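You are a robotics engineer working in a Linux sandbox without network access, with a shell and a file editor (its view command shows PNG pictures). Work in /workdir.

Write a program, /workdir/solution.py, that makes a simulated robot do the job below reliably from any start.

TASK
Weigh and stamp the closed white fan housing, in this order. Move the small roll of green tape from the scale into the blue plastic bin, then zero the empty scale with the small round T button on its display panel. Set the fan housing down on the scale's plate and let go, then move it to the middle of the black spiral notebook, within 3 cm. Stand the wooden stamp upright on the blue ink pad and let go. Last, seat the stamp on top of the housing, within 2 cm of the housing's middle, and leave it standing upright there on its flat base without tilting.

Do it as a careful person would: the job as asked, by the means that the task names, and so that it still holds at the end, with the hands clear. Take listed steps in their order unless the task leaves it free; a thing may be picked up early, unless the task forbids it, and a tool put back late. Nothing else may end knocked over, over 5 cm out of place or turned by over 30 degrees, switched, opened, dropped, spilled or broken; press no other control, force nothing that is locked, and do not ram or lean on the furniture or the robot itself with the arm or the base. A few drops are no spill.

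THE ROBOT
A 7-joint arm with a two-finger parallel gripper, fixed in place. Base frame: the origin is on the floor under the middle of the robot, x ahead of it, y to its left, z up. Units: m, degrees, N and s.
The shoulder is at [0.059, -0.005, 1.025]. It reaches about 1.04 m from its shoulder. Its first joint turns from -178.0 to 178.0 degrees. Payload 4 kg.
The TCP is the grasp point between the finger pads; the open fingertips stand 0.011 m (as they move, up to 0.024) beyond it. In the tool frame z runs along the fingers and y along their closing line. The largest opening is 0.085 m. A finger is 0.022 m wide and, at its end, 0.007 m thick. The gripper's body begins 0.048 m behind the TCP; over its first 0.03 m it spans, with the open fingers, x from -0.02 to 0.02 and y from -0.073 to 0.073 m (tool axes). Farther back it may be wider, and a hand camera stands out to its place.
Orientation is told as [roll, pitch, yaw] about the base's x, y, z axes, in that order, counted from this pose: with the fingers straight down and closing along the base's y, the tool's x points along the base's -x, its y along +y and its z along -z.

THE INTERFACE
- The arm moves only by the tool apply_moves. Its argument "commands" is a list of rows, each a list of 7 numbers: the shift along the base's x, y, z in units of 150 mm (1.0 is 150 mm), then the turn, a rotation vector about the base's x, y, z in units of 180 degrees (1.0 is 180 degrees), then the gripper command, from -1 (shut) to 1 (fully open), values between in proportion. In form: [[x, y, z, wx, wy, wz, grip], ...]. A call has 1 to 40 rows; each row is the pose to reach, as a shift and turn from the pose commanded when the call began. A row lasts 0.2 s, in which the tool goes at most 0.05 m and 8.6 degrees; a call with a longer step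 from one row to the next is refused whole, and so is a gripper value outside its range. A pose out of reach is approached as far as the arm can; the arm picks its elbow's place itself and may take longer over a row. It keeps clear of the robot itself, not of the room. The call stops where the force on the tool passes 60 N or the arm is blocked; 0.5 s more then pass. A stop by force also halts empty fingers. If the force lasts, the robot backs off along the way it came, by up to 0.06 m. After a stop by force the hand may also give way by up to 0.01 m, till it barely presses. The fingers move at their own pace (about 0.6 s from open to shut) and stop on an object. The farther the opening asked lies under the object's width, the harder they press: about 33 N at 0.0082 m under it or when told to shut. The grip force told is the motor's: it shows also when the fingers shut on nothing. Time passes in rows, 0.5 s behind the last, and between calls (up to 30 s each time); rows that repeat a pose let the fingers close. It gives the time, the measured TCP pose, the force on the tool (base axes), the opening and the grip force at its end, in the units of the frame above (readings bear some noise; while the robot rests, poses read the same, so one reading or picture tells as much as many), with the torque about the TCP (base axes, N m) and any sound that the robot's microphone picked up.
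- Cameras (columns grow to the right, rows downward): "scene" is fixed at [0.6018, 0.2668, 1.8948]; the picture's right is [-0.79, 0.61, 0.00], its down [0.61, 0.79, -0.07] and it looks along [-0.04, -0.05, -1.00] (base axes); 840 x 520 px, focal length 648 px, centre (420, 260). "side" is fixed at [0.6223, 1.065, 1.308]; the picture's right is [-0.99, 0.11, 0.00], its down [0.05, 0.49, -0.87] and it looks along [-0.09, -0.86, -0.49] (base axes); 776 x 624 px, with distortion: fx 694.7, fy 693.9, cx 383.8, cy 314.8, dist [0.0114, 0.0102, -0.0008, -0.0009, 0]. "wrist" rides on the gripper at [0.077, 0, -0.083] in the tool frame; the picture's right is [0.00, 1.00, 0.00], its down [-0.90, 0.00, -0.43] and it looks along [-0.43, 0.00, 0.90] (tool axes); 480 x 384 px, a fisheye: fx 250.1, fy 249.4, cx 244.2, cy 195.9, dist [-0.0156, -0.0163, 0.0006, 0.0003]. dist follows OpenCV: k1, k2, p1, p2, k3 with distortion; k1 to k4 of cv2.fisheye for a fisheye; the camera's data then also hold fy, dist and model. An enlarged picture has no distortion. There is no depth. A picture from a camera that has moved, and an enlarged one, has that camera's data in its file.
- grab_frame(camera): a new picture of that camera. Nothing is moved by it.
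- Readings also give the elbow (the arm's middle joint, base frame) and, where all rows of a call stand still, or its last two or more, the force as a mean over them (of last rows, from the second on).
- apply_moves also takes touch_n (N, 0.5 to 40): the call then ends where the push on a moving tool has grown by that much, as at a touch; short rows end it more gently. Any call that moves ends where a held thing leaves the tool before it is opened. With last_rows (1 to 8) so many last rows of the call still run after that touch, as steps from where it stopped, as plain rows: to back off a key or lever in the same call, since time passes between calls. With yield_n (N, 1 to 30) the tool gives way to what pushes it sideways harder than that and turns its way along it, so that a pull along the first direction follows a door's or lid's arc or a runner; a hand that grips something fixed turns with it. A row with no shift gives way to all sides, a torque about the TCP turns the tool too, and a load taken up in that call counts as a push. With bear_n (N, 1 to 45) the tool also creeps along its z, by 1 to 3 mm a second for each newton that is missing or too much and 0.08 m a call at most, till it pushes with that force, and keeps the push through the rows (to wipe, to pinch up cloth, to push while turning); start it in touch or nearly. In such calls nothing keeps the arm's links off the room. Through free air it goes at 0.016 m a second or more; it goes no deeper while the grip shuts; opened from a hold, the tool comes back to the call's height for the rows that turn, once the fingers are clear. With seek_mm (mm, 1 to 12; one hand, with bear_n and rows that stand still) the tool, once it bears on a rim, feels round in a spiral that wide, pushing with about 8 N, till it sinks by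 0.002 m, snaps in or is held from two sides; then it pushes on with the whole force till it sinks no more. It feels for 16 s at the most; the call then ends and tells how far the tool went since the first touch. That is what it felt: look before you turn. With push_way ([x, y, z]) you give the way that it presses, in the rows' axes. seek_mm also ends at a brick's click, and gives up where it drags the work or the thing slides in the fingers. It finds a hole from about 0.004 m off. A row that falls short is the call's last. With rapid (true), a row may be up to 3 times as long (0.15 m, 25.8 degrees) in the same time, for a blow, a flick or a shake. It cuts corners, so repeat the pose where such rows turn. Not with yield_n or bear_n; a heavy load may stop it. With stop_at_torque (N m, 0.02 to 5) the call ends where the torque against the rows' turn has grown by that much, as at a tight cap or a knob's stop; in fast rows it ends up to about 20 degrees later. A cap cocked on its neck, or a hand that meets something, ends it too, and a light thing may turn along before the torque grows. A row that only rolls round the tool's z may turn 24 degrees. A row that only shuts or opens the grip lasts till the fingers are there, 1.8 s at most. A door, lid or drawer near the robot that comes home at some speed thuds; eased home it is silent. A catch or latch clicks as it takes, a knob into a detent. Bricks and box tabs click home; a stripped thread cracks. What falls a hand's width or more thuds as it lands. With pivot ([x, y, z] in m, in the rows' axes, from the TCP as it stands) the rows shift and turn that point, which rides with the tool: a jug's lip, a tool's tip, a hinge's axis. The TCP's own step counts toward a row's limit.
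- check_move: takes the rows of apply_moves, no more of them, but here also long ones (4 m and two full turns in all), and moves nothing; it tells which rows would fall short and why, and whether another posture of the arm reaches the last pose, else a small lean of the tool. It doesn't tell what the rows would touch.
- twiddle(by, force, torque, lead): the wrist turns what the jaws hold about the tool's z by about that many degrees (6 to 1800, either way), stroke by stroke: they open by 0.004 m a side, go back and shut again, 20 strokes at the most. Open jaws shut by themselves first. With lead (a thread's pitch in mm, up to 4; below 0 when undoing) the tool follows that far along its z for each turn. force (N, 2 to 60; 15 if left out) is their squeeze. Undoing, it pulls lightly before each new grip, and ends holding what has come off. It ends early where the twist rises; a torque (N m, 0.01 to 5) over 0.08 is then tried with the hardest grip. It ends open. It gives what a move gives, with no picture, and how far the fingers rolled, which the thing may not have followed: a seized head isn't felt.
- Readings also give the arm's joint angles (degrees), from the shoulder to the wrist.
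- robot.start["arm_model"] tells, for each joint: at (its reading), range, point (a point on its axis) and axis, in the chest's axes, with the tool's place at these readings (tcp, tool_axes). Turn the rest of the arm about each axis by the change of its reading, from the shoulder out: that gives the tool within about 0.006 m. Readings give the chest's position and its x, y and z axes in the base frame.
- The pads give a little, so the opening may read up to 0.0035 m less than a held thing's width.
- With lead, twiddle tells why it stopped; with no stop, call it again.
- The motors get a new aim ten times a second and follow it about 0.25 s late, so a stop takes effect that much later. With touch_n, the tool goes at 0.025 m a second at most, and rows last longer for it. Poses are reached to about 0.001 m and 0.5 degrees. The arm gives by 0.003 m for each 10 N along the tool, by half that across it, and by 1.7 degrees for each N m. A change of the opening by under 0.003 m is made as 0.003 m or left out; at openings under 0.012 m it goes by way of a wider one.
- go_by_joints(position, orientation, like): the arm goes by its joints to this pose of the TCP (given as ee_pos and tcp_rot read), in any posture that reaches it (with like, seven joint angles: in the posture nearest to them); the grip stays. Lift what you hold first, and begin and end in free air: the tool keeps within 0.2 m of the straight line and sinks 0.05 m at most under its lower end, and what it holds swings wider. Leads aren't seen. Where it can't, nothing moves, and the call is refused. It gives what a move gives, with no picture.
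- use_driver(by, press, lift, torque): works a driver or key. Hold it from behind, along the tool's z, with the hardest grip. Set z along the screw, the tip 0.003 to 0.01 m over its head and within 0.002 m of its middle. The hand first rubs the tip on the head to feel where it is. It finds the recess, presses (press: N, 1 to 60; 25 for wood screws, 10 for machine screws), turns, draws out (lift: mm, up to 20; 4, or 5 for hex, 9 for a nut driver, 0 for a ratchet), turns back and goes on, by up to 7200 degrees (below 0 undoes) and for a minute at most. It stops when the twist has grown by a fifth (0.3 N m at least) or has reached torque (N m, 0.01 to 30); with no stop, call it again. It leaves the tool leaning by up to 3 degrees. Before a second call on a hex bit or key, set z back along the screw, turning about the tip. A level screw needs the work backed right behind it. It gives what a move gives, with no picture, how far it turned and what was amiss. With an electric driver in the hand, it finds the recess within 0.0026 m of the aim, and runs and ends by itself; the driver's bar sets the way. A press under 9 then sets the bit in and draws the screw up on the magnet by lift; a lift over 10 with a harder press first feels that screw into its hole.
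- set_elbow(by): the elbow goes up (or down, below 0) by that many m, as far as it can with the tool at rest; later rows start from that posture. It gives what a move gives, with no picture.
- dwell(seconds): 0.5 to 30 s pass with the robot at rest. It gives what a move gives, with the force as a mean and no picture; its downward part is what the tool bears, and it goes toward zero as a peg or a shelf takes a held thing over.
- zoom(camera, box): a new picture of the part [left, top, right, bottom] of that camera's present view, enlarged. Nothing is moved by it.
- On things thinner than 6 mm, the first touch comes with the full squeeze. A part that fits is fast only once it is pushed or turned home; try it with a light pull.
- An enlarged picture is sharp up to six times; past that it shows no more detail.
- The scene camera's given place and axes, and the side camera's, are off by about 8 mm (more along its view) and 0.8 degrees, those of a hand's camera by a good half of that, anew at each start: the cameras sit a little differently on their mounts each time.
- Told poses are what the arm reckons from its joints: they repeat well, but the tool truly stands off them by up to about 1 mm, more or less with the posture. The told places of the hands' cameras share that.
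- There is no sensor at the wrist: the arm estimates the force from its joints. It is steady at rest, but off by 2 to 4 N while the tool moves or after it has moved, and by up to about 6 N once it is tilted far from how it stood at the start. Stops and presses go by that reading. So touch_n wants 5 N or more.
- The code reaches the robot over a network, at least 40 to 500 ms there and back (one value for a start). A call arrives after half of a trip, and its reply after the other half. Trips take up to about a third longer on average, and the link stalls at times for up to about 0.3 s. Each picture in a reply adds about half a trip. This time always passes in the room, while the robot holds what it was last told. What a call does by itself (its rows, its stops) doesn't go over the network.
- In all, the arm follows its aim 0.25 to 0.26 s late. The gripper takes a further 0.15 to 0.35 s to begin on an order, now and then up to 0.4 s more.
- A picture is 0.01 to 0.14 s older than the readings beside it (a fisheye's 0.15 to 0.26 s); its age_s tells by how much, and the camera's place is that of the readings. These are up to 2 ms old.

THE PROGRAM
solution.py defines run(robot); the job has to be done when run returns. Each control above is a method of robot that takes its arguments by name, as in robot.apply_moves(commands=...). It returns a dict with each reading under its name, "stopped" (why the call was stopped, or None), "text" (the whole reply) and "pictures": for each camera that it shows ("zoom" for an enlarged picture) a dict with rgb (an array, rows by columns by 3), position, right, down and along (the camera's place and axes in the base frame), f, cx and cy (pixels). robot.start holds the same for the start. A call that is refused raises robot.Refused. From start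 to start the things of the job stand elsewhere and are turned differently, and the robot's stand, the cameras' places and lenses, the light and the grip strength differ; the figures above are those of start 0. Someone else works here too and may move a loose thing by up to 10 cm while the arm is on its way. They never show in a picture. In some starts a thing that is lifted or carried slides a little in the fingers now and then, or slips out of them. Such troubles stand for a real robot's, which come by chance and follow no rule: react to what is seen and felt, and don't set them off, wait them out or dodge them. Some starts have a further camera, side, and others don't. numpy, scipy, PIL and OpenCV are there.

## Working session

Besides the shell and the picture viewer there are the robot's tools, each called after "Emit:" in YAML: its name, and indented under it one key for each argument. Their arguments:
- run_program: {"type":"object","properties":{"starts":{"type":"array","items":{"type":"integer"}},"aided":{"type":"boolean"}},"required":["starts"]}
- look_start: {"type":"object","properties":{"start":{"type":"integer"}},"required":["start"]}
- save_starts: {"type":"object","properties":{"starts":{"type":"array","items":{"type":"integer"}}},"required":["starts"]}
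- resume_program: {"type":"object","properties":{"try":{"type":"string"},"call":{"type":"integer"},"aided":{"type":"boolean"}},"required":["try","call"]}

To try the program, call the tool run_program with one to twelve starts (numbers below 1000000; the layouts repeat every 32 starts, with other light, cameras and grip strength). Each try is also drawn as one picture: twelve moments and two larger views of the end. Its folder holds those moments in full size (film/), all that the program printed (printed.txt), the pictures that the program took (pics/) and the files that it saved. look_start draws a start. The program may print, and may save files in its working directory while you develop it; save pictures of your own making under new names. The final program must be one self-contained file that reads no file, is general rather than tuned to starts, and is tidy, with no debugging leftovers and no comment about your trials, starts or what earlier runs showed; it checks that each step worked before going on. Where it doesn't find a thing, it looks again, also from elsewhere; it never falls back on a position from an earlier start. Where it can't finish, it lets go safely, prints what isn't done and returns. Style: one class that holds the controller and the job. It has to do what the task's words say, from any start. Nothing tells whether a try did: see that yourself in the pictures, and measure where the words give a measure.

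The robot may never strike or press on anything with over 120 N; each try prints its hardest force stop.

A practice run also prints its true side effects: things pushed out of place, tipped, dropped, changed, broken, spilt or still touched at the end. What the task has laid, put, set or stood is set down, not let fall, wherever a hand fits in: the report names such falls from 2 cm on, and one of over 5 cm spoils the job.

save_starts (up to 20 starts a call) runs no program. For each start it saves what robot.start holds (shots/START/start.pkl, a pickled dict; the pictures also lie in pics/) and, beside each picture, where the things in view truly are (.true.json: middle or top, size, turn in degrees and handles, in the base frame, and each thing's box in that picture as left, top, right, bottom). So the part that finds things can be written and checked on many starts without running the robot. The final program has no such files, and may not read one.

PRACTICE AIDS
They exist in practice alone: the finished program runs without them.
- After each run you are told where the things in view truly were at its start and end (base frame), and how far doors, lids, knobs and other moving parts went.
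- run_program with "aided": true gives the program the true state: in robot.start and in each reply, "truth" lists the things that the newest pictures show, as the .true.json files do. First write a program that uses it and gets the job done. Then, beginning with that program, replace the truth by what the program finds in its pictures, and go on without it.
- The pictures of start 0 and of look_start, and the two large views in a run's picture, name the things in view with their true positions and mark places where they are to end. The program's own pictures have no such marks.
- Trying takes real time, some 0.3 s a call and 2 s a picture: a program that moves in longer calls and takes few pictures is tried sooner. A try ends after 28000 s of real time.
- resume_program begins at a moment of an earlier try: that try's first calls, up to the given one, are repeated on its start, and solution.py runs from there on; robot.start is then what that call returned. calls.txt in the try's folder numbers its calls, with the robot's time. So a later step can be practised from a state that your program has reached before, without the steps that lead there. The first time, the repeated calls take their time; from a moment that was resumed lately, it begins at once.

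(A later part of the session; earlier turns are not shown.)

```bash
cd /workdir && cat dev/sum.py; python dev/sum.py runs/016_start* | grep -v "'touch_n': 7} ee=.*w=0.0 " | cut -c1-260
```

```text
import sys,re,glob,collections,numpy as np
mins=collections.defaultdict(list)
for d in sys.argv[1:]:
    L=open(d+'/dev.txt').read().split('\n')
    out=[]
    for l in L:
        m=re.match(r'find (\w+) pic(\d+) \[([^\]]*)\]',l)
        if m and 'NOTFOUND' not in l:
            mins[m[1]].append((max(map(float,m[3].split())),d.split('/')[-1],int(m[2])))
        if re.search(r'NOTFOUND|BIGERR|FAIL|UNSEATED|CRASH|left the tool|track \w+ False',l) or ('STOP' in l and "'touch_n': 5" not in l): out.append(l[:230])
    print('==',d)
    for o in out: print('   ',o)
for k,v in mins.items(): print(k,sorted(v)[:6])
== runs/016_start0
== runs/016_start15
== runs/016_start17
== runs/016_start21
== runs/016_start26
    pick housing PICKFAIL
      #55 t=126.0 n=7  ee=[0.6591, 0.3422, 0.8094] err=[-0.4  0.3  3.4] w=0.008 F=[0.3, 0.8, 2.7] j=[24, 68, -20, 37, 19, 77, 72] STOP stopped in row 7: the held thing left the tool; the commanded pose is now the measured one 
    pick housing PICKFAIL
== runs/016_start4
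== runs/016_start42
    find stamp pic0 [1.19 1.21 1.19 0.63 0.92 0.96 0.87 0.87 0.91] 1.6s NOTFOUND
    find stamp pic3 [1.35 1.31 1.33 1.27 0.55 0.67 1.16 0.91 0.95] 1.6s NOTFOUND
    pick housing PICKFAIL
== runs/016_start69
scale [(1.28, '016_start69', 16), (1.56, '016_start4', 0), (1.6, '016_start15', 10), (1.67, '016_start4', 10), (1.69, '016_start17', 16), (1.69, '016_start21', 16)]
notebook [(1.18, '016_start17', 23), (1.37, '016_start69', 37), (1.39, '016_start42', 29), (1.4, '016_start21', 23), (1.4, '016_start69', 46), (1.41, '016_start15', 25)]
pad [(1.57, '016_start17', 0), (1.57, '016_start17', 33), (1.58, '016_start15', 0), (1.61, '016_start21', 35), (1.62, '016_start0', 35), (1.63, '016_start0', 26)]
bin [(1.48, '016_start17', 6), (1.51, '016_start4', 6), (1.59, '016_start17', 2), (1.59, '016_start17', 8), (1.6, '016_start15', 6), (1.6, '016_start17', 0)]
housing [(1.3, '016_start0', 42), (1.32, '016_start42', 27), (1.37, '016_start4', 22), (1.4, '016_start4', 17), (1.4, '016_start42', 19), (1.41, '016_start4', 21)]
tape [(1.5, '016_start42', 0), (1.66, '016_start69', 0), (1.75, '016_start17', 0), (1.76, '016_start21', 0), (1.76, '016_start26', 0), (1.81, '016_start15', 0)]
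stamp [(1.65, '016_start42', 12), (1.66, '016_start21', 0), (1.66, '016_start4', 28), (1.67, '016_start21', 28), (1.71, '016_start0', 41), (1.71, '016_start17', 32)]
```

View /workdir/runs/016_start26/film.png

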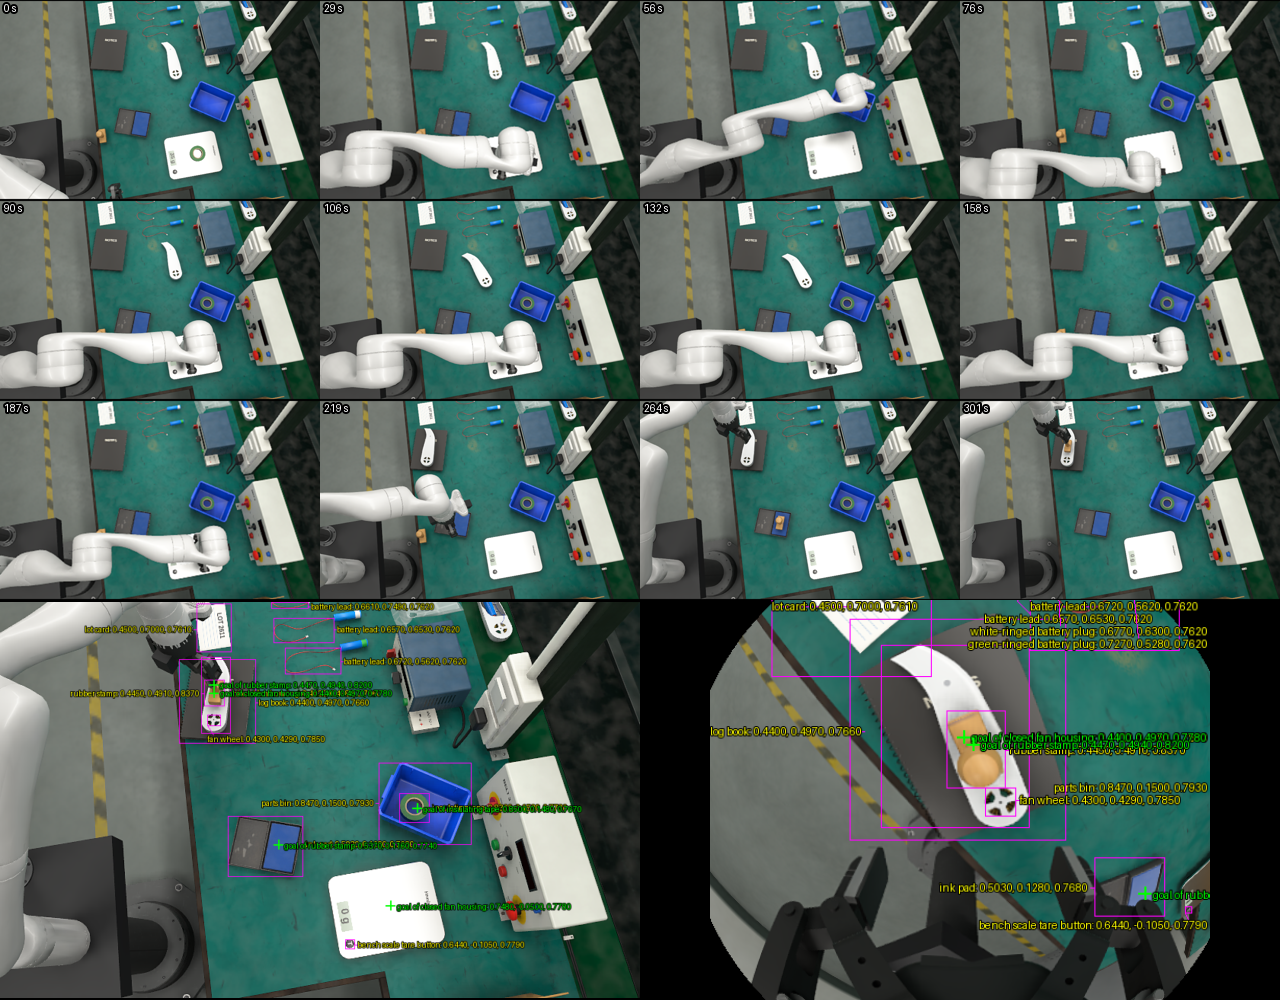

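Emit:
run_program:
  starts: [101,102,103,104,105,106,107,108,109,110,112,114]
  aided: true

```text
start 101: the program ran to its end; ended at 355 s after 126 calls; force stops 0; side effects: none; picture: runs/017_start101/film.png
truly, at the start (base frame, m): insulating tape middle [0.698, 0.0, 0.787], turned -90.0 degrees; parts bin middle [0.595, 0.3, 0.793], turned -56.0 degrees; bench scale tare button middle [0.594, -0.055, 0.779], slid to -0.0 (shut 0.0, open 0.002); closed fan housing middle [0.432, 0.327, 0.773], turned -90.0 degrees; bench scale pan top [0.698, 0.0, 0.778], turned -90.0 degrees; log book middle [0.398, 0.544, 0.766], turned 75.0 degrees; rubber stamp middle [0.324, 0.147, 0.798], turned -90.0 degrees; ink pad top [0.468, -0.046, 0.774], turned 6.0 degrees; fan wheel middle [0.437, 0.258, 0.772], turned to -0.0 degrees (shut 0.0, open 360.0); ink pad middle [0.464, -0.01, 0.768], turned 6.0 degrees; bench scale middle [0.68, 0.0, 0.769], turned -90.0 degrees
truly, at the end (base frame, m): insulating tape middle [0.604, 0.306, 0.773], turned -110.0 degrees; parts bin middle [0.595, 0.3, 0.793], turned -56.0 degrees; bench scale tare button middle [0.594, -0.055, 0.779], slid to -0.0 (shut 0.0, open 0.002); closed fan housing middle [0.398, 0.548, 0.786], turned -179.0 degrees; bench scale pan top [0.698, 0.0, 0.778], turned -90.0 degrees; log book middle [0.398, 0.544, 0.766], turned 75.0 degrees; rubber stamp middle [0.392, 0.544, 0.837], turned -179.0 degrees; ink pad top [0.468, -0.046, 0.774], turned 6.0 degrees; fan wheel middle [0.328, 0.541, 0.785], turned to 1.0 degrees (shut 0.0, open 360.0); lot card middle [0.4, 0.75, 0.761], turned -90.0 degrees; battery lead middle [0.622, 0.612, 0.762]; battery lead middle [0.607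, 0.702, 0.762]; white-ringed battery plug middle [0.627, 0.68, 0.762], turned 20.0 degrees; green-ringed battery plug middle [0.677, 0.578, 0.762], turned -53.0 degrees; battery lead middle [0.611, 0.799, 0.762]; green-ringed battery middle [0.735, 0.63, 0.769], turned -177.0 degrees
truly, parts that move: bench scale tare button slides from 0 (shut) to 2 (open) mm: -0 at the start, -0 to 2 on the way, -0 at the end; fan wheel turns from 0 (shut) to 360 (open) degrees: -0 at the start, -0 to 1 on the way, 1 at the end; speed dial turns from -50 (shut) to 50 (open) degrees: 0 at the start, 0 to 0 on the way, 0 at the end; reset button slides from 0 (shut) to 4 (open) mm: -0 at the start, -0 to -0 on the way, -0 at the end; emergency stop slides from 0 (shut) to 5 (open) mm: 0 at the start, 0 to 0 on the way, 0 at the end; packing carton left flap turns from 0 (shut) to 130 (open) degrees: 100 at the start, 100 to 100 on the way, 100 at the end; stop button slides from 0 (shut) to 4 (open) mm: -0 at the start, -0 to -0 on the way, -0 at the end; start button slides from 0 (shut) to 4 (open) mm: -0 at the start, -0 to -0 on the way, -0 at the end
The job is done.

start 102: the program ran to its end; ended at 588 s after 279 calls; force stops 0; side effects: none; picture: runs/017_start102/film.png
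truly, at the start (base frame, m): insulating tape middle [0.748, 0.0, 0.787], turned -90.0 degrees; parts bin middle [0.812, 0.197, 0.793], turned -1.0 degrees; bench scale tare button middle [0.644, -0.055, 0.779], slid to -0.0 (shut 0.0, open 0.002); closed fan housing middle [0.629, 0.405, 0.773], turned -90.0 degrees; bench scale pan top [0.748, 0.0, 0.778], turned -90.0 degrees; log book middle [0.431, 0.584, 0.766], turned 99.0 degrees; rubber stamp middle [0.419, 0.153, 0.798], turned -90.0 degrees; ink pad top [0.475, -0.095, 0.774], turned 40.0 degrees; ink pad middle [0.452, -0.067, 0.768], turned 40.0 degrees; fan wheel middle [0.634, 0.336, 0.772], turned to 0.0 degrees (shut 0.0, open 360.0); bench scale middle [0.73, 0.0, 0.769], turned -90.0 degrees
truly, at the end (base frame, m): insulating tape middle [0.801, 0.207, 0.773], turned -117.0 degrees; parts bin middle [0.812, 0.197, 0.793], turned -1.0 degrees; bench scale tare button middle [0.644, -0.055, 0.779], slid to -0.0 (shut 0.0, open 0.002); closed fan housing middle [0.431, 0.587, 0.786], turned -171.0 degrees; bench scale pan top [0.748, 0.0, 0.778], turned -90.0 degrees; log book middle [0.431, 0.584, 0.766], turned 99.0 degrees; rubber stamp middle [0.423, 0.584, 0.837], turned 9.0 degrees; ink pad top [0.475, -0.095, 0.774], turned 40.0 degrees; fan wheel middle [0.363, 0.57, 0.785], turned to 0.7 degrees (shut 0.0, open 360.0); lot card middle [0.45, 0.75, 0.761], turned -90.0 degrees; battery lead middle [0.672, 0.612, 0.762]; battery lead middle [0.657, 0.702, 0.762]; white-ringed battery plug middle [0.677, 0.68, 0.762], turned 20.0 degrees; green-ringed battery plug middle [0.727, 0.578, 0.762], turned -53.0 degrees; battery lead middle [0.661, 0.799, 0.762]; green-ringed battery middle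 [0.785, 0.63, 0.769], turned -177.0 degrees
truly, parts that move: bench scale tare button slides from 0 (shut) to 2 (open) mm: -0 at the start, -0 to 2 on the way, -0 at the end; fan wheel turns from 0 (shut) to 360 (open) degrees: 0 at the start, -0.1 to 0.7 on the way, 0.7 at the end; speed dial turns from -50 (shut) to 50 (open) degrees: 0 at the start, 0 to 0 on the way, 0 at the end; reset button slides from 0 (shut) to 4 (open) mm: -0 at the start, -0 to -0 on the way, -0 at the end; packing carton left flap turns from 0 (shut) to 130 (open) degrees: 100 at the start, 100 to 100 on the way, 100 at the end; emergency stop slides from 0 (shut) to 5 (open) mm: 0 at the start, 0 to 0 on the way, 0 at the end; stop button slides from 0 (shut) to 4 (open) mm: -0 at the start, -0 to -0 on the way, -0 at the end; start button slides from 0 (shut) to 4 (open) mm: -0 at the start, -0 to -0 on the way, -0 at the end
The stamp slipped out of the fingers.
The stamp slipped out of the fingers.
The job is done.

start 103: the program ran to its end; ended at 254 s after 122 calls; force stops 0; side effects: none; picture: runs/017_start103/film.png
truly, at the start (base frame, m): insulating tape middle [0.529, 0.458, 0.787], turned -45.0 degrees; parts bin middle [0.372, 0.69, 0.793], turned 43.0 degrees; bench scale tare button middle [0.494, 0.346, 0.779], slid to -0.0 (shut 0.0, open 0.002); closed fan housing middle [0.162, 0.68, 0.773], turned -45.0 degrees; bench scale pan top [0.529, 0.458, 0.778], turned -45.0 degrees; log book middle [0.01, 0.527, 0.766], turned -119.0 degrees; rubber stamp middle [0.32, 0.465, 0.798], turned -45.0 degrees; ink pad top [0.339, 0.229, 0.774], turned 167.0 degrees; ink pad middle [0.331, 0.194, 0.768], turned 167.0 degrees
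truly, at the end (base frame, m): insulating tape middle [0.367, 0.694, 0.773], turned -8.0 degrees; parts bin middle [0.372, 0.69, 0.793], turned 43.0 degrees; bench scale tare button middle [0.494, 0.346, 0.779], slid to -0.0 (shut 0.0, open 0.002); closed fan housing middle [0.011, 0.526, 0.786], turned -29.0 degrees; bench scale pan top [0.529, 0.458, 0.778], turned -45.0 degrees; log book middle [0.01, 0.527, 0.766], turned -119.0 degrees; rubber stamp middle [0.02, 0.526, 0.837], turned -29.0 degrees; ink pad top [0.339, 0.229, 0.774], turned 167.0 degrees; fan wheel middle [0.075, 0.496, 0.785], turned to -0.2 degrees (shut 0.0, open 360.0); battery lead middle [0.042, 0.837, 0.762]; lot card middle [-0.212, 0.778, 0.761], turned -45.0 degrees; battery lead middle [-0.033, 0.891, 0.762]
truly, parts that move: bench scale tare button slides from 0 (shut) to 2 (open) mm: -0 at the start, -0 to 2 on the way, -0 at the end; speed dial turns from -50 (shut) to 50 (open) degrees: 0 at the start, 0 to 0 on the way, 0 at the end; emergency stop slides from 0 (shut) to 5 (open) mm: 0 at the start, 0 to 0 on the way, 0 at the end; reset button slides from 0 (shut) to 4 (open) mm: -0 at the start, -0 to -0 on the way, -0 at the end; packing carton left flap turns from 0 (shut) to 130 (open) degrees: 100 at the start, 100 to 100 on the way, 100 at the end; stop button slides from 0 (shut) to 4 (open) mm: -0 at the start, -0 to -0 on the way, -0 at the end; start button slides from 0 (shut) to 4 (open) mm: -0 at the start, -0 to -0 on the way, -0 at the end; main switch turns from 0 (shut) to 90 (open) degrees: 0 at the start, 0 to 0 on the way, 0 at the end
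The job is done.

start 104: the program ran to its end; ended at 289 s after 135 calls; force stops 0; side effects: none; picture: runs/017_start104/film.png
truly, at the start (base frame, m): insulating tape middle [0.698, -0.05, 0.787], turned -90.0 degrees; parts bin middle [0.71, 0.184, 0.793], turned -109.0 degrees; bench scale tare button middle [0.594, -0.105, 0.779], slid to -0.0 (shut 0.0, open 0.002); closed fan housing middle [0.648, 0.388, 0.773], turned -90.0 degrees; bench scale pan top [0.698, -0.05, 0.778], turned -90.0 degrees; log book middle [0.382, 0.476, 0.766], turned -103.0 degrees; rubber stamp middle [0.471, 0.291, 0.798], turned -90.0 degrees; ink pad top [0.331, 0.145, 0.774], turned -58.0 degrees; ink pad middle [0.362, 0.164, 0.768], turned -58.0 degrees
truly, at the end (base frame, m): insulating tape middle [0.72, 0.182, 0.773], turned -30.0 degrees; parts bin middle [0.71, 0.184, 0.793], turned -110.0 degrees; bench scale tare button middle [0.594, -0.105, 0.779], slid to -0.0 (shut 0.0, open 0.002); closed fan housing middle [0.381, 0.476, 0.786], turned -179.0 degrees; bench scale pan top [0.698, -0.05, 0.778], turned -90.0 degrees; log book middle [0.382, 0.476, 0.766], turned -103.0 degrees; rubber stamp middle [0.375, 0.473, 0.837], turned -179.0 degrees; ink pad top [0.331, 0.145, 0.774], turned -58.0 degrees; fan wheel middle [0.312, 0.469, 0.785], turned to -9.4 degrees (shut 0.0, open 360.0); lot card middle [0.4, 0.7, 0.761], turned -90.0 degrees; battery lead middle [0.622, 0.562, 0.762]; ink pad middle [0.362, 0.164, 0.768], turned -58.0 degrees; battery lead middle [0.607, 0.653, 0.762]; green-ringed battery plug middle [0.677, 0.528, 0.762], turned -53.0 degrees; battery lead middle [0.611, 0.749, 0.762]; green-ringed battery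 middle [0.735, 0.58, 0.769], turned -177.0 degrees
truly, parts that move: bench scale tare button slides from 0 (shut) to 2 (open) mm: -0 at the start, -0 to 2 on the way, -0 at the end; speed dial turns from -50 (shut) to 50 (open) degrees: 0 at the start, 0 to 0 on the way, 0 at the end; reset button slides from 0 (shut) to 4 (open) mm: -0 at the start, -0 to -0 on the way, -0 at the end; emergency stop slides from 0 (shut) to 5 (open) mm: 0 at the start, 0 to 0 on the way, 0 at the end; main switch turns from 0 (shut) to 90 (open) degrees: 0 at the start, 0 to 0 on the way, 0 at the end; stop button slides from 0 (shut) to 4 (open) mm: -0 at the start, -0 to -0 on the way, -0 at the end; start button slides from 0 (shut) to 4 (open) mm: -0 at the start, -0 to -0 on the way, -0 at the end; packing carton left flap turns from 0 (shut) to 130 (open) degrees: 100 at the start, 100 to 100 on the way, 100 at the end
The housing slipped out of the fingers.
The job is done.

start 105: the program ran to its end; ended at 299 s after 122 calls; force stops 0; side effects: none; picture: runs/017_start105/film.png
truly, at the start (base frame, m): insulating tape middle [0.748, 0.05, 0.787], turned -90.0 degrees; parts bin middle [0.79, 0.308, 0.793], turned 99.0 degrees; bench scale tare button middle [0.644, -0.005, 0.779], slid to -0.0 (shut 0.0, open 0.002); closed fan housing middle [0.615, 0.518, 0.773], turned -90.0 degrees; bench scale pan top [0.748, 0.05, 0.778], turned -90.0 degrees; log book middle [0.438, 0.631, 0.766], turned -92.0 degrees; rubber stamp middle [0.618, 0.201, 0.798], turned -90.0 degrees; ink pad top [0.522, 0.118, 0.774], turned 58.0 degrees; ink pad middle [0.491, 0.137, 0.768], turned 58.0 degrees
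truly, at the end (base frame, m): insulating tape middle [0.78, 0.307, 0.773], turned -18.0 degrees; parts bin middle [0.79, 0.308, 0.793], turned 99.0 degrees; bench scale tare button middle [0.644, -0.005, 0.779], slid to -0.0 (shut 0.0, open 0.002); closed fan housing middle [0.437, 0.63, 0.786], turned -167.0 degrees; bench scale pan top [0.748, 0.05, 0.778], turned -90.0 degrees; log book middle [0.438, 0.631, 0.766], turned -92.0 degrees; rubber stamp middle [0.431, 0.625, 0.837], turned -166.0 degrees; ink pad top [0.522, 0.118, 0.774], turned 58.0 degrees; fan wheel middle [0.37, 0.609, 0.785], turned to 0.9 degrees (shut 0.0, open 360.0); lot card middle [0.45, 0.8, 0.761], turned -90.0 degrees; battery lead middle [0.672, 0.662, 0.762]; battery lead middle [0.657, 0.752, 0.762]; white-ringed battery plug middle [0.678, 0.73, 0.762], turned 20.0 degrees; green-ringed battery plug middle [0.727, 0.628, 0.762], turned -53.0 degrees; battery lead middle [0.661, 0.849, 0.762]; green-ringed battery middle [0.785, 0.68, 0.769], turned -177.0 degrees
truly, parts that move: bench scale tare button slides from 0 (shut) to 2 (open) mm: -0 at the start, -0 to 2 on the way, -0 at the end; packing carton left flap turns from 0 (shut) to 130 (open) degrees: 100 at the start, 100 to 100 on the way, 100 at the end; reset button slides from 0 (shut) to 4 (open) mm: -0 at the start, -0 to -0 on the way, -0 at the end; speed dial turns from -50 (shut) to 50 (open) degrees: 0 at the start, 0 to 0 on the way, 0 at the end; emergency stop slides from 0 (shut) to 5 (open) mm: 0 at the start, 0 to 0 on the way, 0 at the end; stop button slides from 0 (shut) to 4 (open) mm: -0 at the start, -0 to -0 on the way, -0 at the end; start button slides from 0 (shut) to 4 (open) mm: -0 at the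 start, -0 to -0 on the way, -0 at the end; fan wheel turns from 0 (shut) to 360 (open) degrees: -0 at the start, -0 to 0.9 on the way, 0.9 at the end
The job is done.

start 106: the program ran to its end; ended at 310 s after 126 calls; force stops 0; side effects: none; picture: runs/017_start106/film.png
truly, at the start (base frame, m): insulating tape middle [0.698, 0.0, 0.787], turned -90.0 degrees; parts bin middle [0.753, 0.235, 0.793], turned 178.0 degrees; bench scale tare button middle [0.594, -0.055, 0.779], slid to -0.0 (shut 0.0, open 0.002); closed fan housing middle [0.63, 0.474, 0.773], turned -90.0 degrees; bench scale pan top [0.698, 0.0, 0.778], turned -90.0 degrees; log book middle [0.394, 0.446, 0.766], turned -156.0 degrees; rubber stamp middle [0.305, 0.162, 0.798], turned -90.0 degrees; ink pad top [0.472, 0.22, 0.774], turned -91.0 degrees; ink pad middle [0.508, 0.22, 0.768], turned -91.0 degrees
truly, at the end (base frame, m): insulating tape middle [0.751, 0.251, 0.773], turned -118.0 degrees; parts bin middle [0.753, 0.235, 0.793], turned 178.0 degrees; bench scale tare button middle [0.594, -0.055, 0.779], slid to -0.0 (shut 0.0, open 0.002); closed fan housing middle [0.393, 0.446, 0.786], turned -81.0 degrees; bench scale pan top [0.698, 0.0, 0.778], turned -90.0 degrees; log book middle [0.394, 0.446, 0.766], turned -156.0 degrees; rubber stamp middle [0.4, 0.44, 0.837], turned -80.0 degrees; ink pad top [0.472, 0.22, 0.774], turned -91.0 degrees; fan wheel middle [0.41, 0.378, 0.785], turned to -0.0 degrees (shut 0.0, open 360.0); ink pad middle [0.508, 0.22, 0.768], turned -91.0 degrees; battery lead middle [0.622, 0.612, 0.762]; lot card middle [0.4, 0.75, 0.761], turned -90.0 degrees; battery lead middle [0.607, 0.702, 0.762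]
truly, parts that move: bench scale tare button slides from 0 (shut) to 2 (open) mm: -0 at the start, -0 to 2 on the way, -0 at the end; speed dial turns from -50 (shut) to 50 (open) degrees: 0 at the start, 0 to 0 on the way, 0 at the end; packing carton left flap turns from 0 (shut) to 130 (open) degrees: 100 at the start, 100 to 100 on the way, 100 at the end; emergency stop slides from 0 (shut) to 5 (open) mm: 0 at the start, 0 to 0 on the way, 0 at the end; stop button slides from 0 (shut) to 4 (open) mm: -0 at the start, -0 to -0 on the way, -0 at the end; main switch turns from 0 (shut) to 90 (open) degrees: 0 at the start, 0 to 0 on the way, 0 at the end; start button slides from 0 (shut) to 4 (open) mm: -0 at the start, -0 to -0 on the way, -0 at the end; fan wheel turns from 0 (shut) to 360 (open) degrees: 0 at the start, 0 to 0.6 on the way, -0 at the end
The job is done.

start 107: the program ran to its end; ended at 335 s after 133 calls; force stops 0; side effects: none; picture: runs/017_start107/film.png
truly, at the start (base frame, m): insulating tape middle [0.529, 0.529, 0.787], turned -45.0 degrees; parts bin middle [0.347, 0.642, 0.793], turned 13.0 degrees; bench scale tare button middle [0.494, 0.417, 0.779], slid to -0.0 (shut 0.0, open 0.002); closed fan housing middle [0.157, 0.781, 0.773], turned -45.0 degrees; bench scale pan top [0.529, 0.529, 0.778], turned -45.0 degrees; log book middle [-0.009, 0.658, 0.766], turned 16.0 degrees; rubber stamp middle [0.164, 0.393, 0.798], turned -45.0 degrees; ink pad top [0.375, 0.245, 0.774], turned 74.0 degrees; ink pad middle [0.34, 0.255, 0.768], turned 74.0 degrees; packing carton front flap middle [0.787, 0.32, 0.896], turned to 105.0 degrees (shut 0.0, open 130.0); bench scale middle [0.516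, 0.516, 0.769], turned -45.0 degrees; packing carton left flap middle [0.772, 0.487, 0.893], turned to 100.0 degrees (shut 0.0, open 130.0)
truly, at the end (base frame, m): insulating tape middle [0.344, 0.651, 0.773], turned -47.0 degrees; parts bin middle [0.347, 0.642, 0.793], turned 13.0 degrees; bench scale tare button middle [0.494, 0.417, 0.779], slid to -0.0 (shut 0.0, open 0.002); closed fan housing middle [-0.007, 0.659, 0.786], turned -74.0 degrees; bench scale pan top [0.529, 0.529, 0.778], turned -45.0 degrees; log book middle [-0.009, 0.658, 0.766], turned 16.0 degrees; rubber stamp middle [-0.002, 0.654, 0.837], turned -75.0 degrees; ink pad top [0.375, 0.245, 0.774], turned 74.0 degrees; fan wheel middle [0.017, 0.594, 0.785], turned to 0.2 degrees (shut 0.0, open 360.0); battery lead middle [0.042, 0.908, 0.762]; lot card middle [-0.212, 0.848, 0.761], turned -45.0 degrees; green-ringed battery plug middle [0.105, 0.922, 0.762], turned -8.0 degrees; battery lead middle [-0.033, 0.961, 0.762]; green-ringed battery middle [0.109, 1.001, 0.769], turned -132.0 degrees
truly, parts that move: bench scale tare button slides from 0 (shut) to 2 (open) mm: -0 at the start, -0 to 2 on the way, -0 at the end; packing carton front flap turns from 0 (shut) to 130 (open) degrees: 105 at the start, 105 to 105 on the way, 105 at the end; packing carton left flap turns from 0 (shut) to 130 (open) degrees: 100 at the start, 100 to 100 on the way, 100 at the end; reset button slides from 0 (shut) to 4 (open) mm: -0 at the start, -0 to -0 on the way, -0 at the end; emergency stop slides from 0 (shut) to 5 (open) mm: 0 at the start, 0 to 0 on the way, 0 at the end; speed dial turns from -50 (shut) to 50 (open) degrees: 0 at the start, 0 to 0 on the way, 0 at the end; stop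 button slides from 0 (shut) to 4 (open) mm: -0 at the start, -0 to -0 on the way, -0 at the end; start button slides from 0 (shut) to 4 (open) mm: -0 at the start, -0 to -0 on the way, -0 at the end
The job is done.

start 108: the program ran to its end; ended at 311 s after 129 calls; force stops 0; side effects: none; picture: runs/017_start108/film.png
truly, at the start (base frame, m): insulating tape middle [0.564, 0.494, 0.787], turned -45.0 degrees; parts bin middle [0.386, 0.745, 0.793], turned -44.0 degrees; bench scale tare button middle [0.529, 0.381, 0.779], slid to -0.0 (shut 0.0, open 0.002); closed fan housing middle [0.204, 0.663, 0.773], turned -45.0 degrees; bench scale pan top [0.564, 0.494, 0.778], turned -45.0 degrees; log book middle [0.034, 0.583, 0.766], turned -13.0 degrees; rubber stamp middle [0.229, 0.496, 0.798], turned -45.0 degrees; ink pad top [0.413, 0.271, 0.774], turned 2.0 degrees
truly, at the end (base frame, m): insulating tape middle [0.377, 0.746, 0.773], turned -17.0 degrees; parts bin middle [0.386, 0.745, 0.793], turned -44.0 degrees; bench scale tare button middle [0.529, 0.381, 0.779], slid to -0.0 (shut 0.0, open 0.002); closed fan housing middle [0.036, 0.583, 0.786], turned -103.0 degrees; bench scale pan top [0.564, 0.494, 0.778], turned -45.0 degrees; log book middle [0.034, 0.583, 0.766], turned -13.0 degrees; rubber stamp middle [0.039, 0.576, 0.837], turned -103.0 degrees; ink pad top [0.413, 0.271, 0.774], turned 2.0 degrees; fan wheel middle [0.025, 0.514, 0.785], turned to 1.3 degrees (shut 0.0, open 360.0); battery lead middle [0.078, 0.872, 0.762]; lot card middle [-0.177, 0.813, 0.761], turned -45.0 degrees; battery lead middle [0.003, 0.926, 0.762]
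truly, parts that move: bench scale tare button slides from 0 (shut) to 2 (open) mm: -0 at the start, -0 to 2 on the way, -0 at the end; packing carton left flap turns from 0 (shut) to 130 (open) degrees: 100 at the start, 100 to 100 on the way, 100 at the end; emergency stop slides from 0 (shut) to 5 (open) mm: 0 at the start, 0 to 0 on the way, 0 at the end; reset button slides from 0 (shut) to 4 (open) mm: -0 at the start, -0 to -0 on the way, -0 at the end; speed dial turns from -50 (shut) to 50 (open) degrees: 0 at the start, 0 to 0 on the way, 0 at the end; stop button slides from 0 (shut) to 4 (open) mm: -0 at the start, -0 to -0 on the way, -0 at the end; start button slides from 0 (shut) to 4 (open) mm: -0 at the start, -0 to -0 on the way, -0 at the end; fan wheel turns from 0 (shut) to 360 (open) degrees: 0 at the start, 0 to 1.8 on the way, 1.3 at the end
The job is done.

start 109: the program ran to its end; ended at 263 s after 121 calls; force stops 0; side effects: none; picture: runs/017_start109/film.png
truly, at the start (base frame, m): insulating tape middle [0.493, 0.564, 0.787], turned -45.0 degrees; parts bin middle [0.386, 0.751, 0.793], turned 42.0 degrees; bench scale tare button middle [0.459, 0.452, 0.779], slid to -0.0 (shut 0.0, open 0.002); closed fan housing middle [0.207, 0.645, 0.773], turned -45.0 degrees; bench scale pan top [0.493, 0.564, 0.778], turned -45.0 degrees; log book middle [0.014, 0.595, 0.766], turned -57.0 degrees; rubber stamp middle [0.313, 0.651, 0.798], turned -45.0 degrees; ink pad top [0.273, 0.36, 0.774], turned 36.0 degrees; ink pad middle [0.252, 0.389, 0.768], turned 36.0 degrees; fan wheel middle [0.26, 0.6, 0.772], turned to 0.0 degrees (shut 0.0, open 360.0); bench scale middle [0.481, 0.552, 0.769], turned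 -45.0 degrees
truly, at the end (base frame, m): insulating tape middle [0.396, 0.736, 0.773], turned -89.0 degrees; parts bin middle [0.386, 0.751, 0.793], turned 42.0 degrees; bench scale tare button middle [0.459, 0.452, 0.779], slid to -0.0 (shut 0.0, open 0.002); closed fan housing middle [0.014, 0.594, 0.786], turned -132.0 degrees; bench scale pan top [0.493, 0.564, 0.778], turned -45.0 degrees; log book middle [0.014, 0.595, 0.766], turned -57.0 degrees; rubber stamp middle [0.013, 0.587, 0.837], turned -133.0 degrees; ink pad top [0.273, 0.36, 0.774], turned 36.0 degrees; fan wheel middle [-0.028, 0.539, 0.785], turned to 1.0 degrees (shut 0.0, open 360.0); ink pad middle [0.252, 0.389, 0.768], turned 36.0 degrees; battery lead middle [0.007, 0.943, 0.762]
truly, parts that move: bench scale tare button slides from 0 (shut) to 2 (open) mm: -0 at the start, -0 to 2 on the way, -0 at the end; fan wheel turns from 0 (shut) to 360 (open) degrees: 0 at the start, 0 to 1 on the way, 1 at the end; packing carton left flap turns from 0 (shut) to 130 (open) degrees: 100 at the start, 100 to 100 on the way, 100 at the end; reset button slides from 0 (shut) to 4 (open) mm: -0 at the start, -0 to -0 on the way, -0 at the end; emergency stop slides from 0 (shut) to 5 (open) mm: 0 at the start, 0 to 0 on the way, 0 at the end; speed dial turns from -50 (shut) to 50 (open) degrees: 0 at the start, 0 to 0 on the way, 0 at the end; stop button slides from 0 (shut) to 4 (open) mm: -0 at the start, -0 to -0 on the way, -0 at the end; main switch turns from 0 (shut) to 90 (open) degrees: 0 at the start, 0 to 0 on the way, 0 at the end
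The job is done.

start 110: the program ran to its end; ended at 281 s after 133 calls; force stops 0; side effects: none; picture: runs/017_start110/film.png
truly, at the start (base frame, m): insulating tape middle [0.529, 0.529, 0.787], turned -45.0 degrees; parts bin middle [0.309, 0.647, 0.793], turned 73.0 degrees; bench scale tare button middle [0.494, 0.416, 0.779], slid to -0.0 (shut 0.0, open 0.002); closed fan housing middle [0.129, 0.799, 0.773], turned -45.0 degrees; bench scale pan top [0.529, 0.529, 0.778], turned -45.0 degrees; log book middle [0.03, 0.62, 0.766], turned -123.0 degrees; rubber stamp middle [0.229, 0.376, 0.798], turned -45.0 degrees; ink pad top [0.345, 0.25, 0.774], turned 60.0 degrees
truly, at the end (base frame, m): insulating tape middle [0.327, 0.643, 0.773], turned -44.0 degrees; parts bin middle [0.309, 0.647, 0.793], turned 73.0 degrees; bench scale tare button middle [0.494, 0.416, 0.779], slid to -0.0 (shut 0.0, open 0.002); closed fan housing middle [0.029, 0.62, 0.786], turned -33.0 degrees; bench scale pan top [0.529, 0.529, 0.778], turned -45.0 degrees; log book middle [0.03, 0.62, 0.766], turned -123.0 degrees; rubber stamp middle [0.038, 0.62, 0.837], turned -32.0 degrees; ink pad top [0.345, 0.25, 0.774], turned 60.0 degrees; fan wheel middle [0.091, 0.587, 0.785], turned to 1.7 degrees (shut 0.0, open 360.0); battery lead middle [0.043, 0.908, 0.762]; lot card middle [-0.212, 0.849, 0.761], turned -45.0 degrees; battery lead middle [-0.032, 0.961, 0.762]
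truly, parts that move: bench scale tare button slides from 0 (shut) to 2 (open) mm: -0 at the start, -0 to 2 on the way, -0 at the end; packing carton left flap turns from 0 (shut) to 130 (open) degrees: 100 at the start, 100 to 100 on the way, 100 at the end; emergency stop slides from 0 (shut) to 5 (open) mm: 0 at the start, 0 to 0 on the way, 0 at the end; main switch turns from 0 (shut) to 90 (open) degrees: 0 at the start, 0 to 0 on the way, 0 at the end; packing carton front flap turns from 0 (shut) to 130 (open) degrees: 105 at the start, 105 to 105 on the way, 105 at the end; fan wheel turns from 0 (shut) to 360 (open) degrees: 0 at the start, 0 to 1.7 on the way, 1.7 at the end; run button slides from 0 (shut) to 4 (open) mm: -0 at the start, -0 to -0 on the way, -0 at the end; mode dial turns from -60 (shut) to 60 (open) degrees: -60 at the start, -60 to -60 on the way, -60 at the end
The job is done.

start 112: the program ran to its end; ended at 288 s after 134 calls; force stops 0; side effects: none; picture: runs/017_start112/film.png
truly, at the start (base frame, m): insulating tape middle [0.748, 0.0, 0.787], turned -90.0 degrees; parts bin middle [0.651, 0.233, 0.793], turned 173.0 degrees; bench scale tare button middle [0.644, -0.055, 0.779], slid to -0.0 (shut 0.0, open 0.002); closed fan housing middle [0.676, 0.464, 0.773], turned -90.0 degrees; bench scale pan top [0.748, 0.0, 0.778], turned -90.0 degrees; log book middle [0.46, 0.555, 0.766], turned -10.0 degrees; rubber stamp middle [0.517, 0.234, 0.798], turned -90.0 degrees; ink pad top [0.456, -0.069, 0.774], turned -26.0 degrees
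truly, at the end (base frame, m): insulating tape middle [0.65, 0.223, 0.773], turned -96.0 degrees; parts bin middle [0.651, 0.233, 0.793], turned 173.0 degrees; bench scale tare button middle [0.644, -0.055, 0.779], slid to -0.0 (shut 0.0, open 0.002); closed fan housing middle [0.463, 0.554, 0.786], turned -101.0 degrees; bench scale pan top [0.748, 0.0, 0.778], turned -90.0 degrees; log book middle [0.46, 0.555, 0.766], turned -10.0 degrees; rubber stamp middle [0.466, 0.547, 0.837], turned -100.0 degrees; ink pad top [0.456, -0.069, 0.774], turned -26.0 degrees; fan wheel middle [0.455, 0.485, 0.785], turned to 0.3 degrees (shut 0.0, open 360.0); lot card middle [0.45, 0.75, 0.761], turned -90.0 degrees; battery lead middle [0.672, 0.612, 0.762]; battery lead middle [0.657, 0.702, 0.762]; white-ringed battery plug middle [0.677, 0.68, 0.762], turned 20.0 degrees; green-ringed battery plug middle [0.727, 0.578, 0.762], turned -53.0 degrees; battery lead middle [0.661, 0.799, 0.762]; green-ringed battery middle [0.785, 0.63, 0.769], turned -177.0 degrees
truly, parts that move: bench scale tare button slides from 0 (shut) to 2 (open) mm: -0 at the start, -0 to 2 on the way, -0 at the end; speed dial turns from -50 (shut) to 50 (open) degrees: 0 at the start, 0 to 0 on the way, 0 at the end; packing carton left flap turns from 0 (shut) to 130 (open) degrees: 100 at the start, 100 to 100 on the way, 100 at the end; stop button slides from 0 (shut) to 4 (open) mm: -0 at the start, -0 to -0 on the way, -0 at the end; main switch turns from 0 (shut) to 90 (open) degrees: 0 at the start, 0 to 0 on the way, 0 at the end; start button slides from 0 (shut) to 4 (open) mm: -0 at the start, -0 to -0 on the way, -0 at the end; packing carton front flap turns from 0 (shut) to 130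 (open) degrees: 105 at the start, 105 to 105 on the way, 105 at the end; fan wheel turns from 0 (shut) to 360 (open) degrees: 0 at the start, 0 to 0.4 on the way, 0.3 at the end
The job is done.

start 114: the program ran to its end; ended at 241 s after 121 calls; force stops 0; side effects: none; picture: runs/017_start114/film.png
truly, at the start (base frame, m): insulating tape middle [0.493, 0.494, 0.787], turned -45.0 degrees; parts bin middle [0.471, 0.716, 0.793], turned -39.0 degrees; bench scale tare button middle [0.459, 0.381, 0.779], slid to -0.0 (shut 0.0, open 0.002); closed fan housing middle [0.179, 0.809, 0.773], turned -45.0 degrees; bench scale pan top [0.493, 0.494, 0.778], turned -45.0 degrees; log book middle [0.002, 0.528, 0.766], turned 34.0 degrees; rubber stamp middle [0.254, 0.458, 0.798], turned -45.0 degrees; ink pad top [0.171, 0.328, 0.774], turned -82.0 degrees; ink pad middle [0.207, 0.333, 0.768], turned -82.0 degrees
truly, at the end (base frame, m): insulating tape middle [0.457, 0.713, 0.773], turned -16.0 degrees; parts bin middle [0.471, 0.716, 0.793], turned -39.0 degrees; bench scale tare button middle [0.459, 0.381, 0.779], slid to -0.0 (shut 0.0, open 0.002); closed fan housing middle [0.004, 0.529, 0.786], turned -56.0 degrees; bench scale pan top [0.493, 0.494, 0.778], turned -45.0 degrees; log book middle [0.002, 0.528, 0.766], turned 34.0 degrees; rubber stamp middle [0.011, 0.527, 0.837], turned -56.0 degrees; ink pad top [0.171, 0.328, 0.774], turned -82.0 degrees; fan wheel middle [0.047, 0.475, 0.785], turned to 0.1 degrees (shut 0.0, open 360.0); ink pad middle [0.207, 0.333, 0.768], turned -82.0 degrees; battery lead middle [0.007, 0.872, 0.762]; lot card middle [-0.248, 0.813, 0.761], turned -45.0 degrees
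truly, parts that move: bench scale tare button slides from 0 (shut) to 2 (open) mm: -0 at the start, -0 to 2 on the way, -0 at the end; packing carton left flap turns from 0 (shut) to 130 (open) degrees: 100 at the start, 100 to 100 on the way, 100 at the end; reset button slides from 0 (shut) to 4 (open) mm: -0 at the start, -0 to -0 on the way, -0 at the end; emergency stop slides from 0 (shut) to 5 (open) mm: 0 at the start, 0 to 0 on the way, 0 at the end; speed dial turns from -50 (shut) to 50 (open) degrees: 0 at the start, 0 to 0 on the way, 0 at the end; stop button slides from 0 (shut) to 4 (open) mm: -0 at the start, -0 to -0 on the way, -0 at the end; start button slides from 0 (shut) to 4 (open) mm: -0 at the start, -0 to -0 on the way, -0 at the end; main switch turns from 0 (shut) to 90 (open) degrees: 0 at the start, 0 to 0 on the way, 0 at the end
The job is done.
```

```bash
cd /workdir && python dev/sum.py runs/017_start* | grep -v "'touch_n': 7} ee=.*w=0.0 " | cut -c1-230
```

```text
== runs/017_start101
    find housing pic0 [1.24 0.98 0.76] 20.3s NOTFOUND
== runs/017_start102
      #115 t=254.3 n=28  ee=[0.4399, 0.375, 0.8935] err=[  14.8 -208.3  -11. ] w=0.0 F=[-1.2, -0.3, -0.6] j=[53, 38, 14, 81, -10, 62, -18] STOP stopped in row 19: the held thing left the tool; the commanded pose is now the measure
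    put stamp PUTFAIL
    find pad pic52 [1.01 1.02 0.92 0.27] 0.2s NOTFOUND
    put stamp PUTFAIL
    find pad pic60 [1.04 1.03 0.88 0.33] 0.2s NOTFOUND
    put stamp PUTFAIL
    find pad pic68 [1.01 1.03 1.05 0.33] 0.3s NOTFOUND
    put stamp PUTFAIL
    find pad pic76 [1.01 1.03 0.93 0.33] 0.2s NOTFOUND
    put stamp PUTFAIL
      #231 t=490.8 n=28  ee=[0.4607, 0.3487, 0.8584] err=[ -8.  428.8 -21.6] w=0.0 F=[-1.1, 0.2, -0.4] j=[61, 58, 18, 58, 9, 88, -6] STOP stopped in row 9: the held thing left the tool; the commanded pose is now the measured one 
    put stamp PUTFAIL
== runs/017_start103
    find housing pic34 [1.83 0.61 0.83 1.83] 2.2s at [0.0126 0.5275 0.7776] yaw -29 tilt 0 d=0.8 ERR [1.6 1.5 4.1] truetilt 0 BIGERR
    find housing pic36 [1.83 0.61 0.8  1.83] 0.9s at [0.0124 0.5272 0.7778] yaw -29 tilt 0 d=0.4 ERR [1.4 1.2 4.3] truetilt 0 BIGERR
== runs/017_start104
      #34 t=82.8 n=7  ee=[0.5949, -0.1032, 0.8468] err=[-0.4  0.5 -8.1] w=0.0 F=[-2.5, 0.9, -1.4] j=[11, 48, 41, 82, -33, 62, 24] STOP it fell short 
      #47 t=109.5 n=29  ee=[0.5441, 0.213, 0.8865] err=[-150.2  266.4   53.6] w=0.0 F=[-0.7, 1.4, -1.0] j=[42, 40, 32, 84, -23, 63, 52] STOP stopped in row 11: the held thing left the tool; the commanded pose is now the measured o
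    put housing PUTFAIL
== runs/017_start105
== runs/017_start106
== runs/017_start107
    pick tape PICKFAIL
== runs/017_start108
    find tape pic5 [0.25 0.29 0.17 0.12] 0.2s NOTFOUND
    pick tape PICKFAIL
== runs/017_start109
== runs/017_start110
    pick housing PICKFAIL
== runs/017_start112
    pick tape PICKFAIL
== runs/017_start114
scale [(1.51, '017_start110', 16), (1.56, '017_start107', 0), (1.57, '017_start103', 10), (1.65, '017_start112', 20), (1.69, '017_start105', 18), (1.71, '017_start102', 16)]
notebook [(1.18, '017_start103', 23), (1.26, '017_start114', 23), (1.27, '017_start112', 27), (1.3, '017_start102', 23), (1.31, '017_start107', 27), (1.34, '017_start106', 23)]
pad [(1.54, '017_start110', 0), (1.55, '017_start102', 91), (1.55, '017_start106', 0), (1.57, '017_start114', 33), (1.58, '017_start103', 33), (1.58, '017_start104', 0)]
bin [(1.47, '017_start114', 6), (1.54, '017_start112', 10), (1.56, '017_start107', 10), (1.57, '017_start103', 6), (1.61, '017_start102', 6), (1.61, '017_start112', 12)]
tape [(1.27, '017_start112', 0), (1.33, '017_start106', 0), (1.56, '017_start110', 0), (1.58, '017_start114', 0), (1.65, '017_start103', 5), (1.67, '017_start102', 0)]
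stamp [(1.29, '017_start102', 86), (1.38, '017_start102', 44), (1.4, '017_start102', 47), (1.4, '017_start102', 55), (1.4, '017_start102', 71), (1.42, '017_start102', 63)]
housing [(1.31, '017_start112', 46), (1.35, '017_start103', 22), (1.36, '017_start110', 17), (1.36, '017_start110', 21), (1.37, '017_start106', 21), (1.37, '017_start107', 46)]
```

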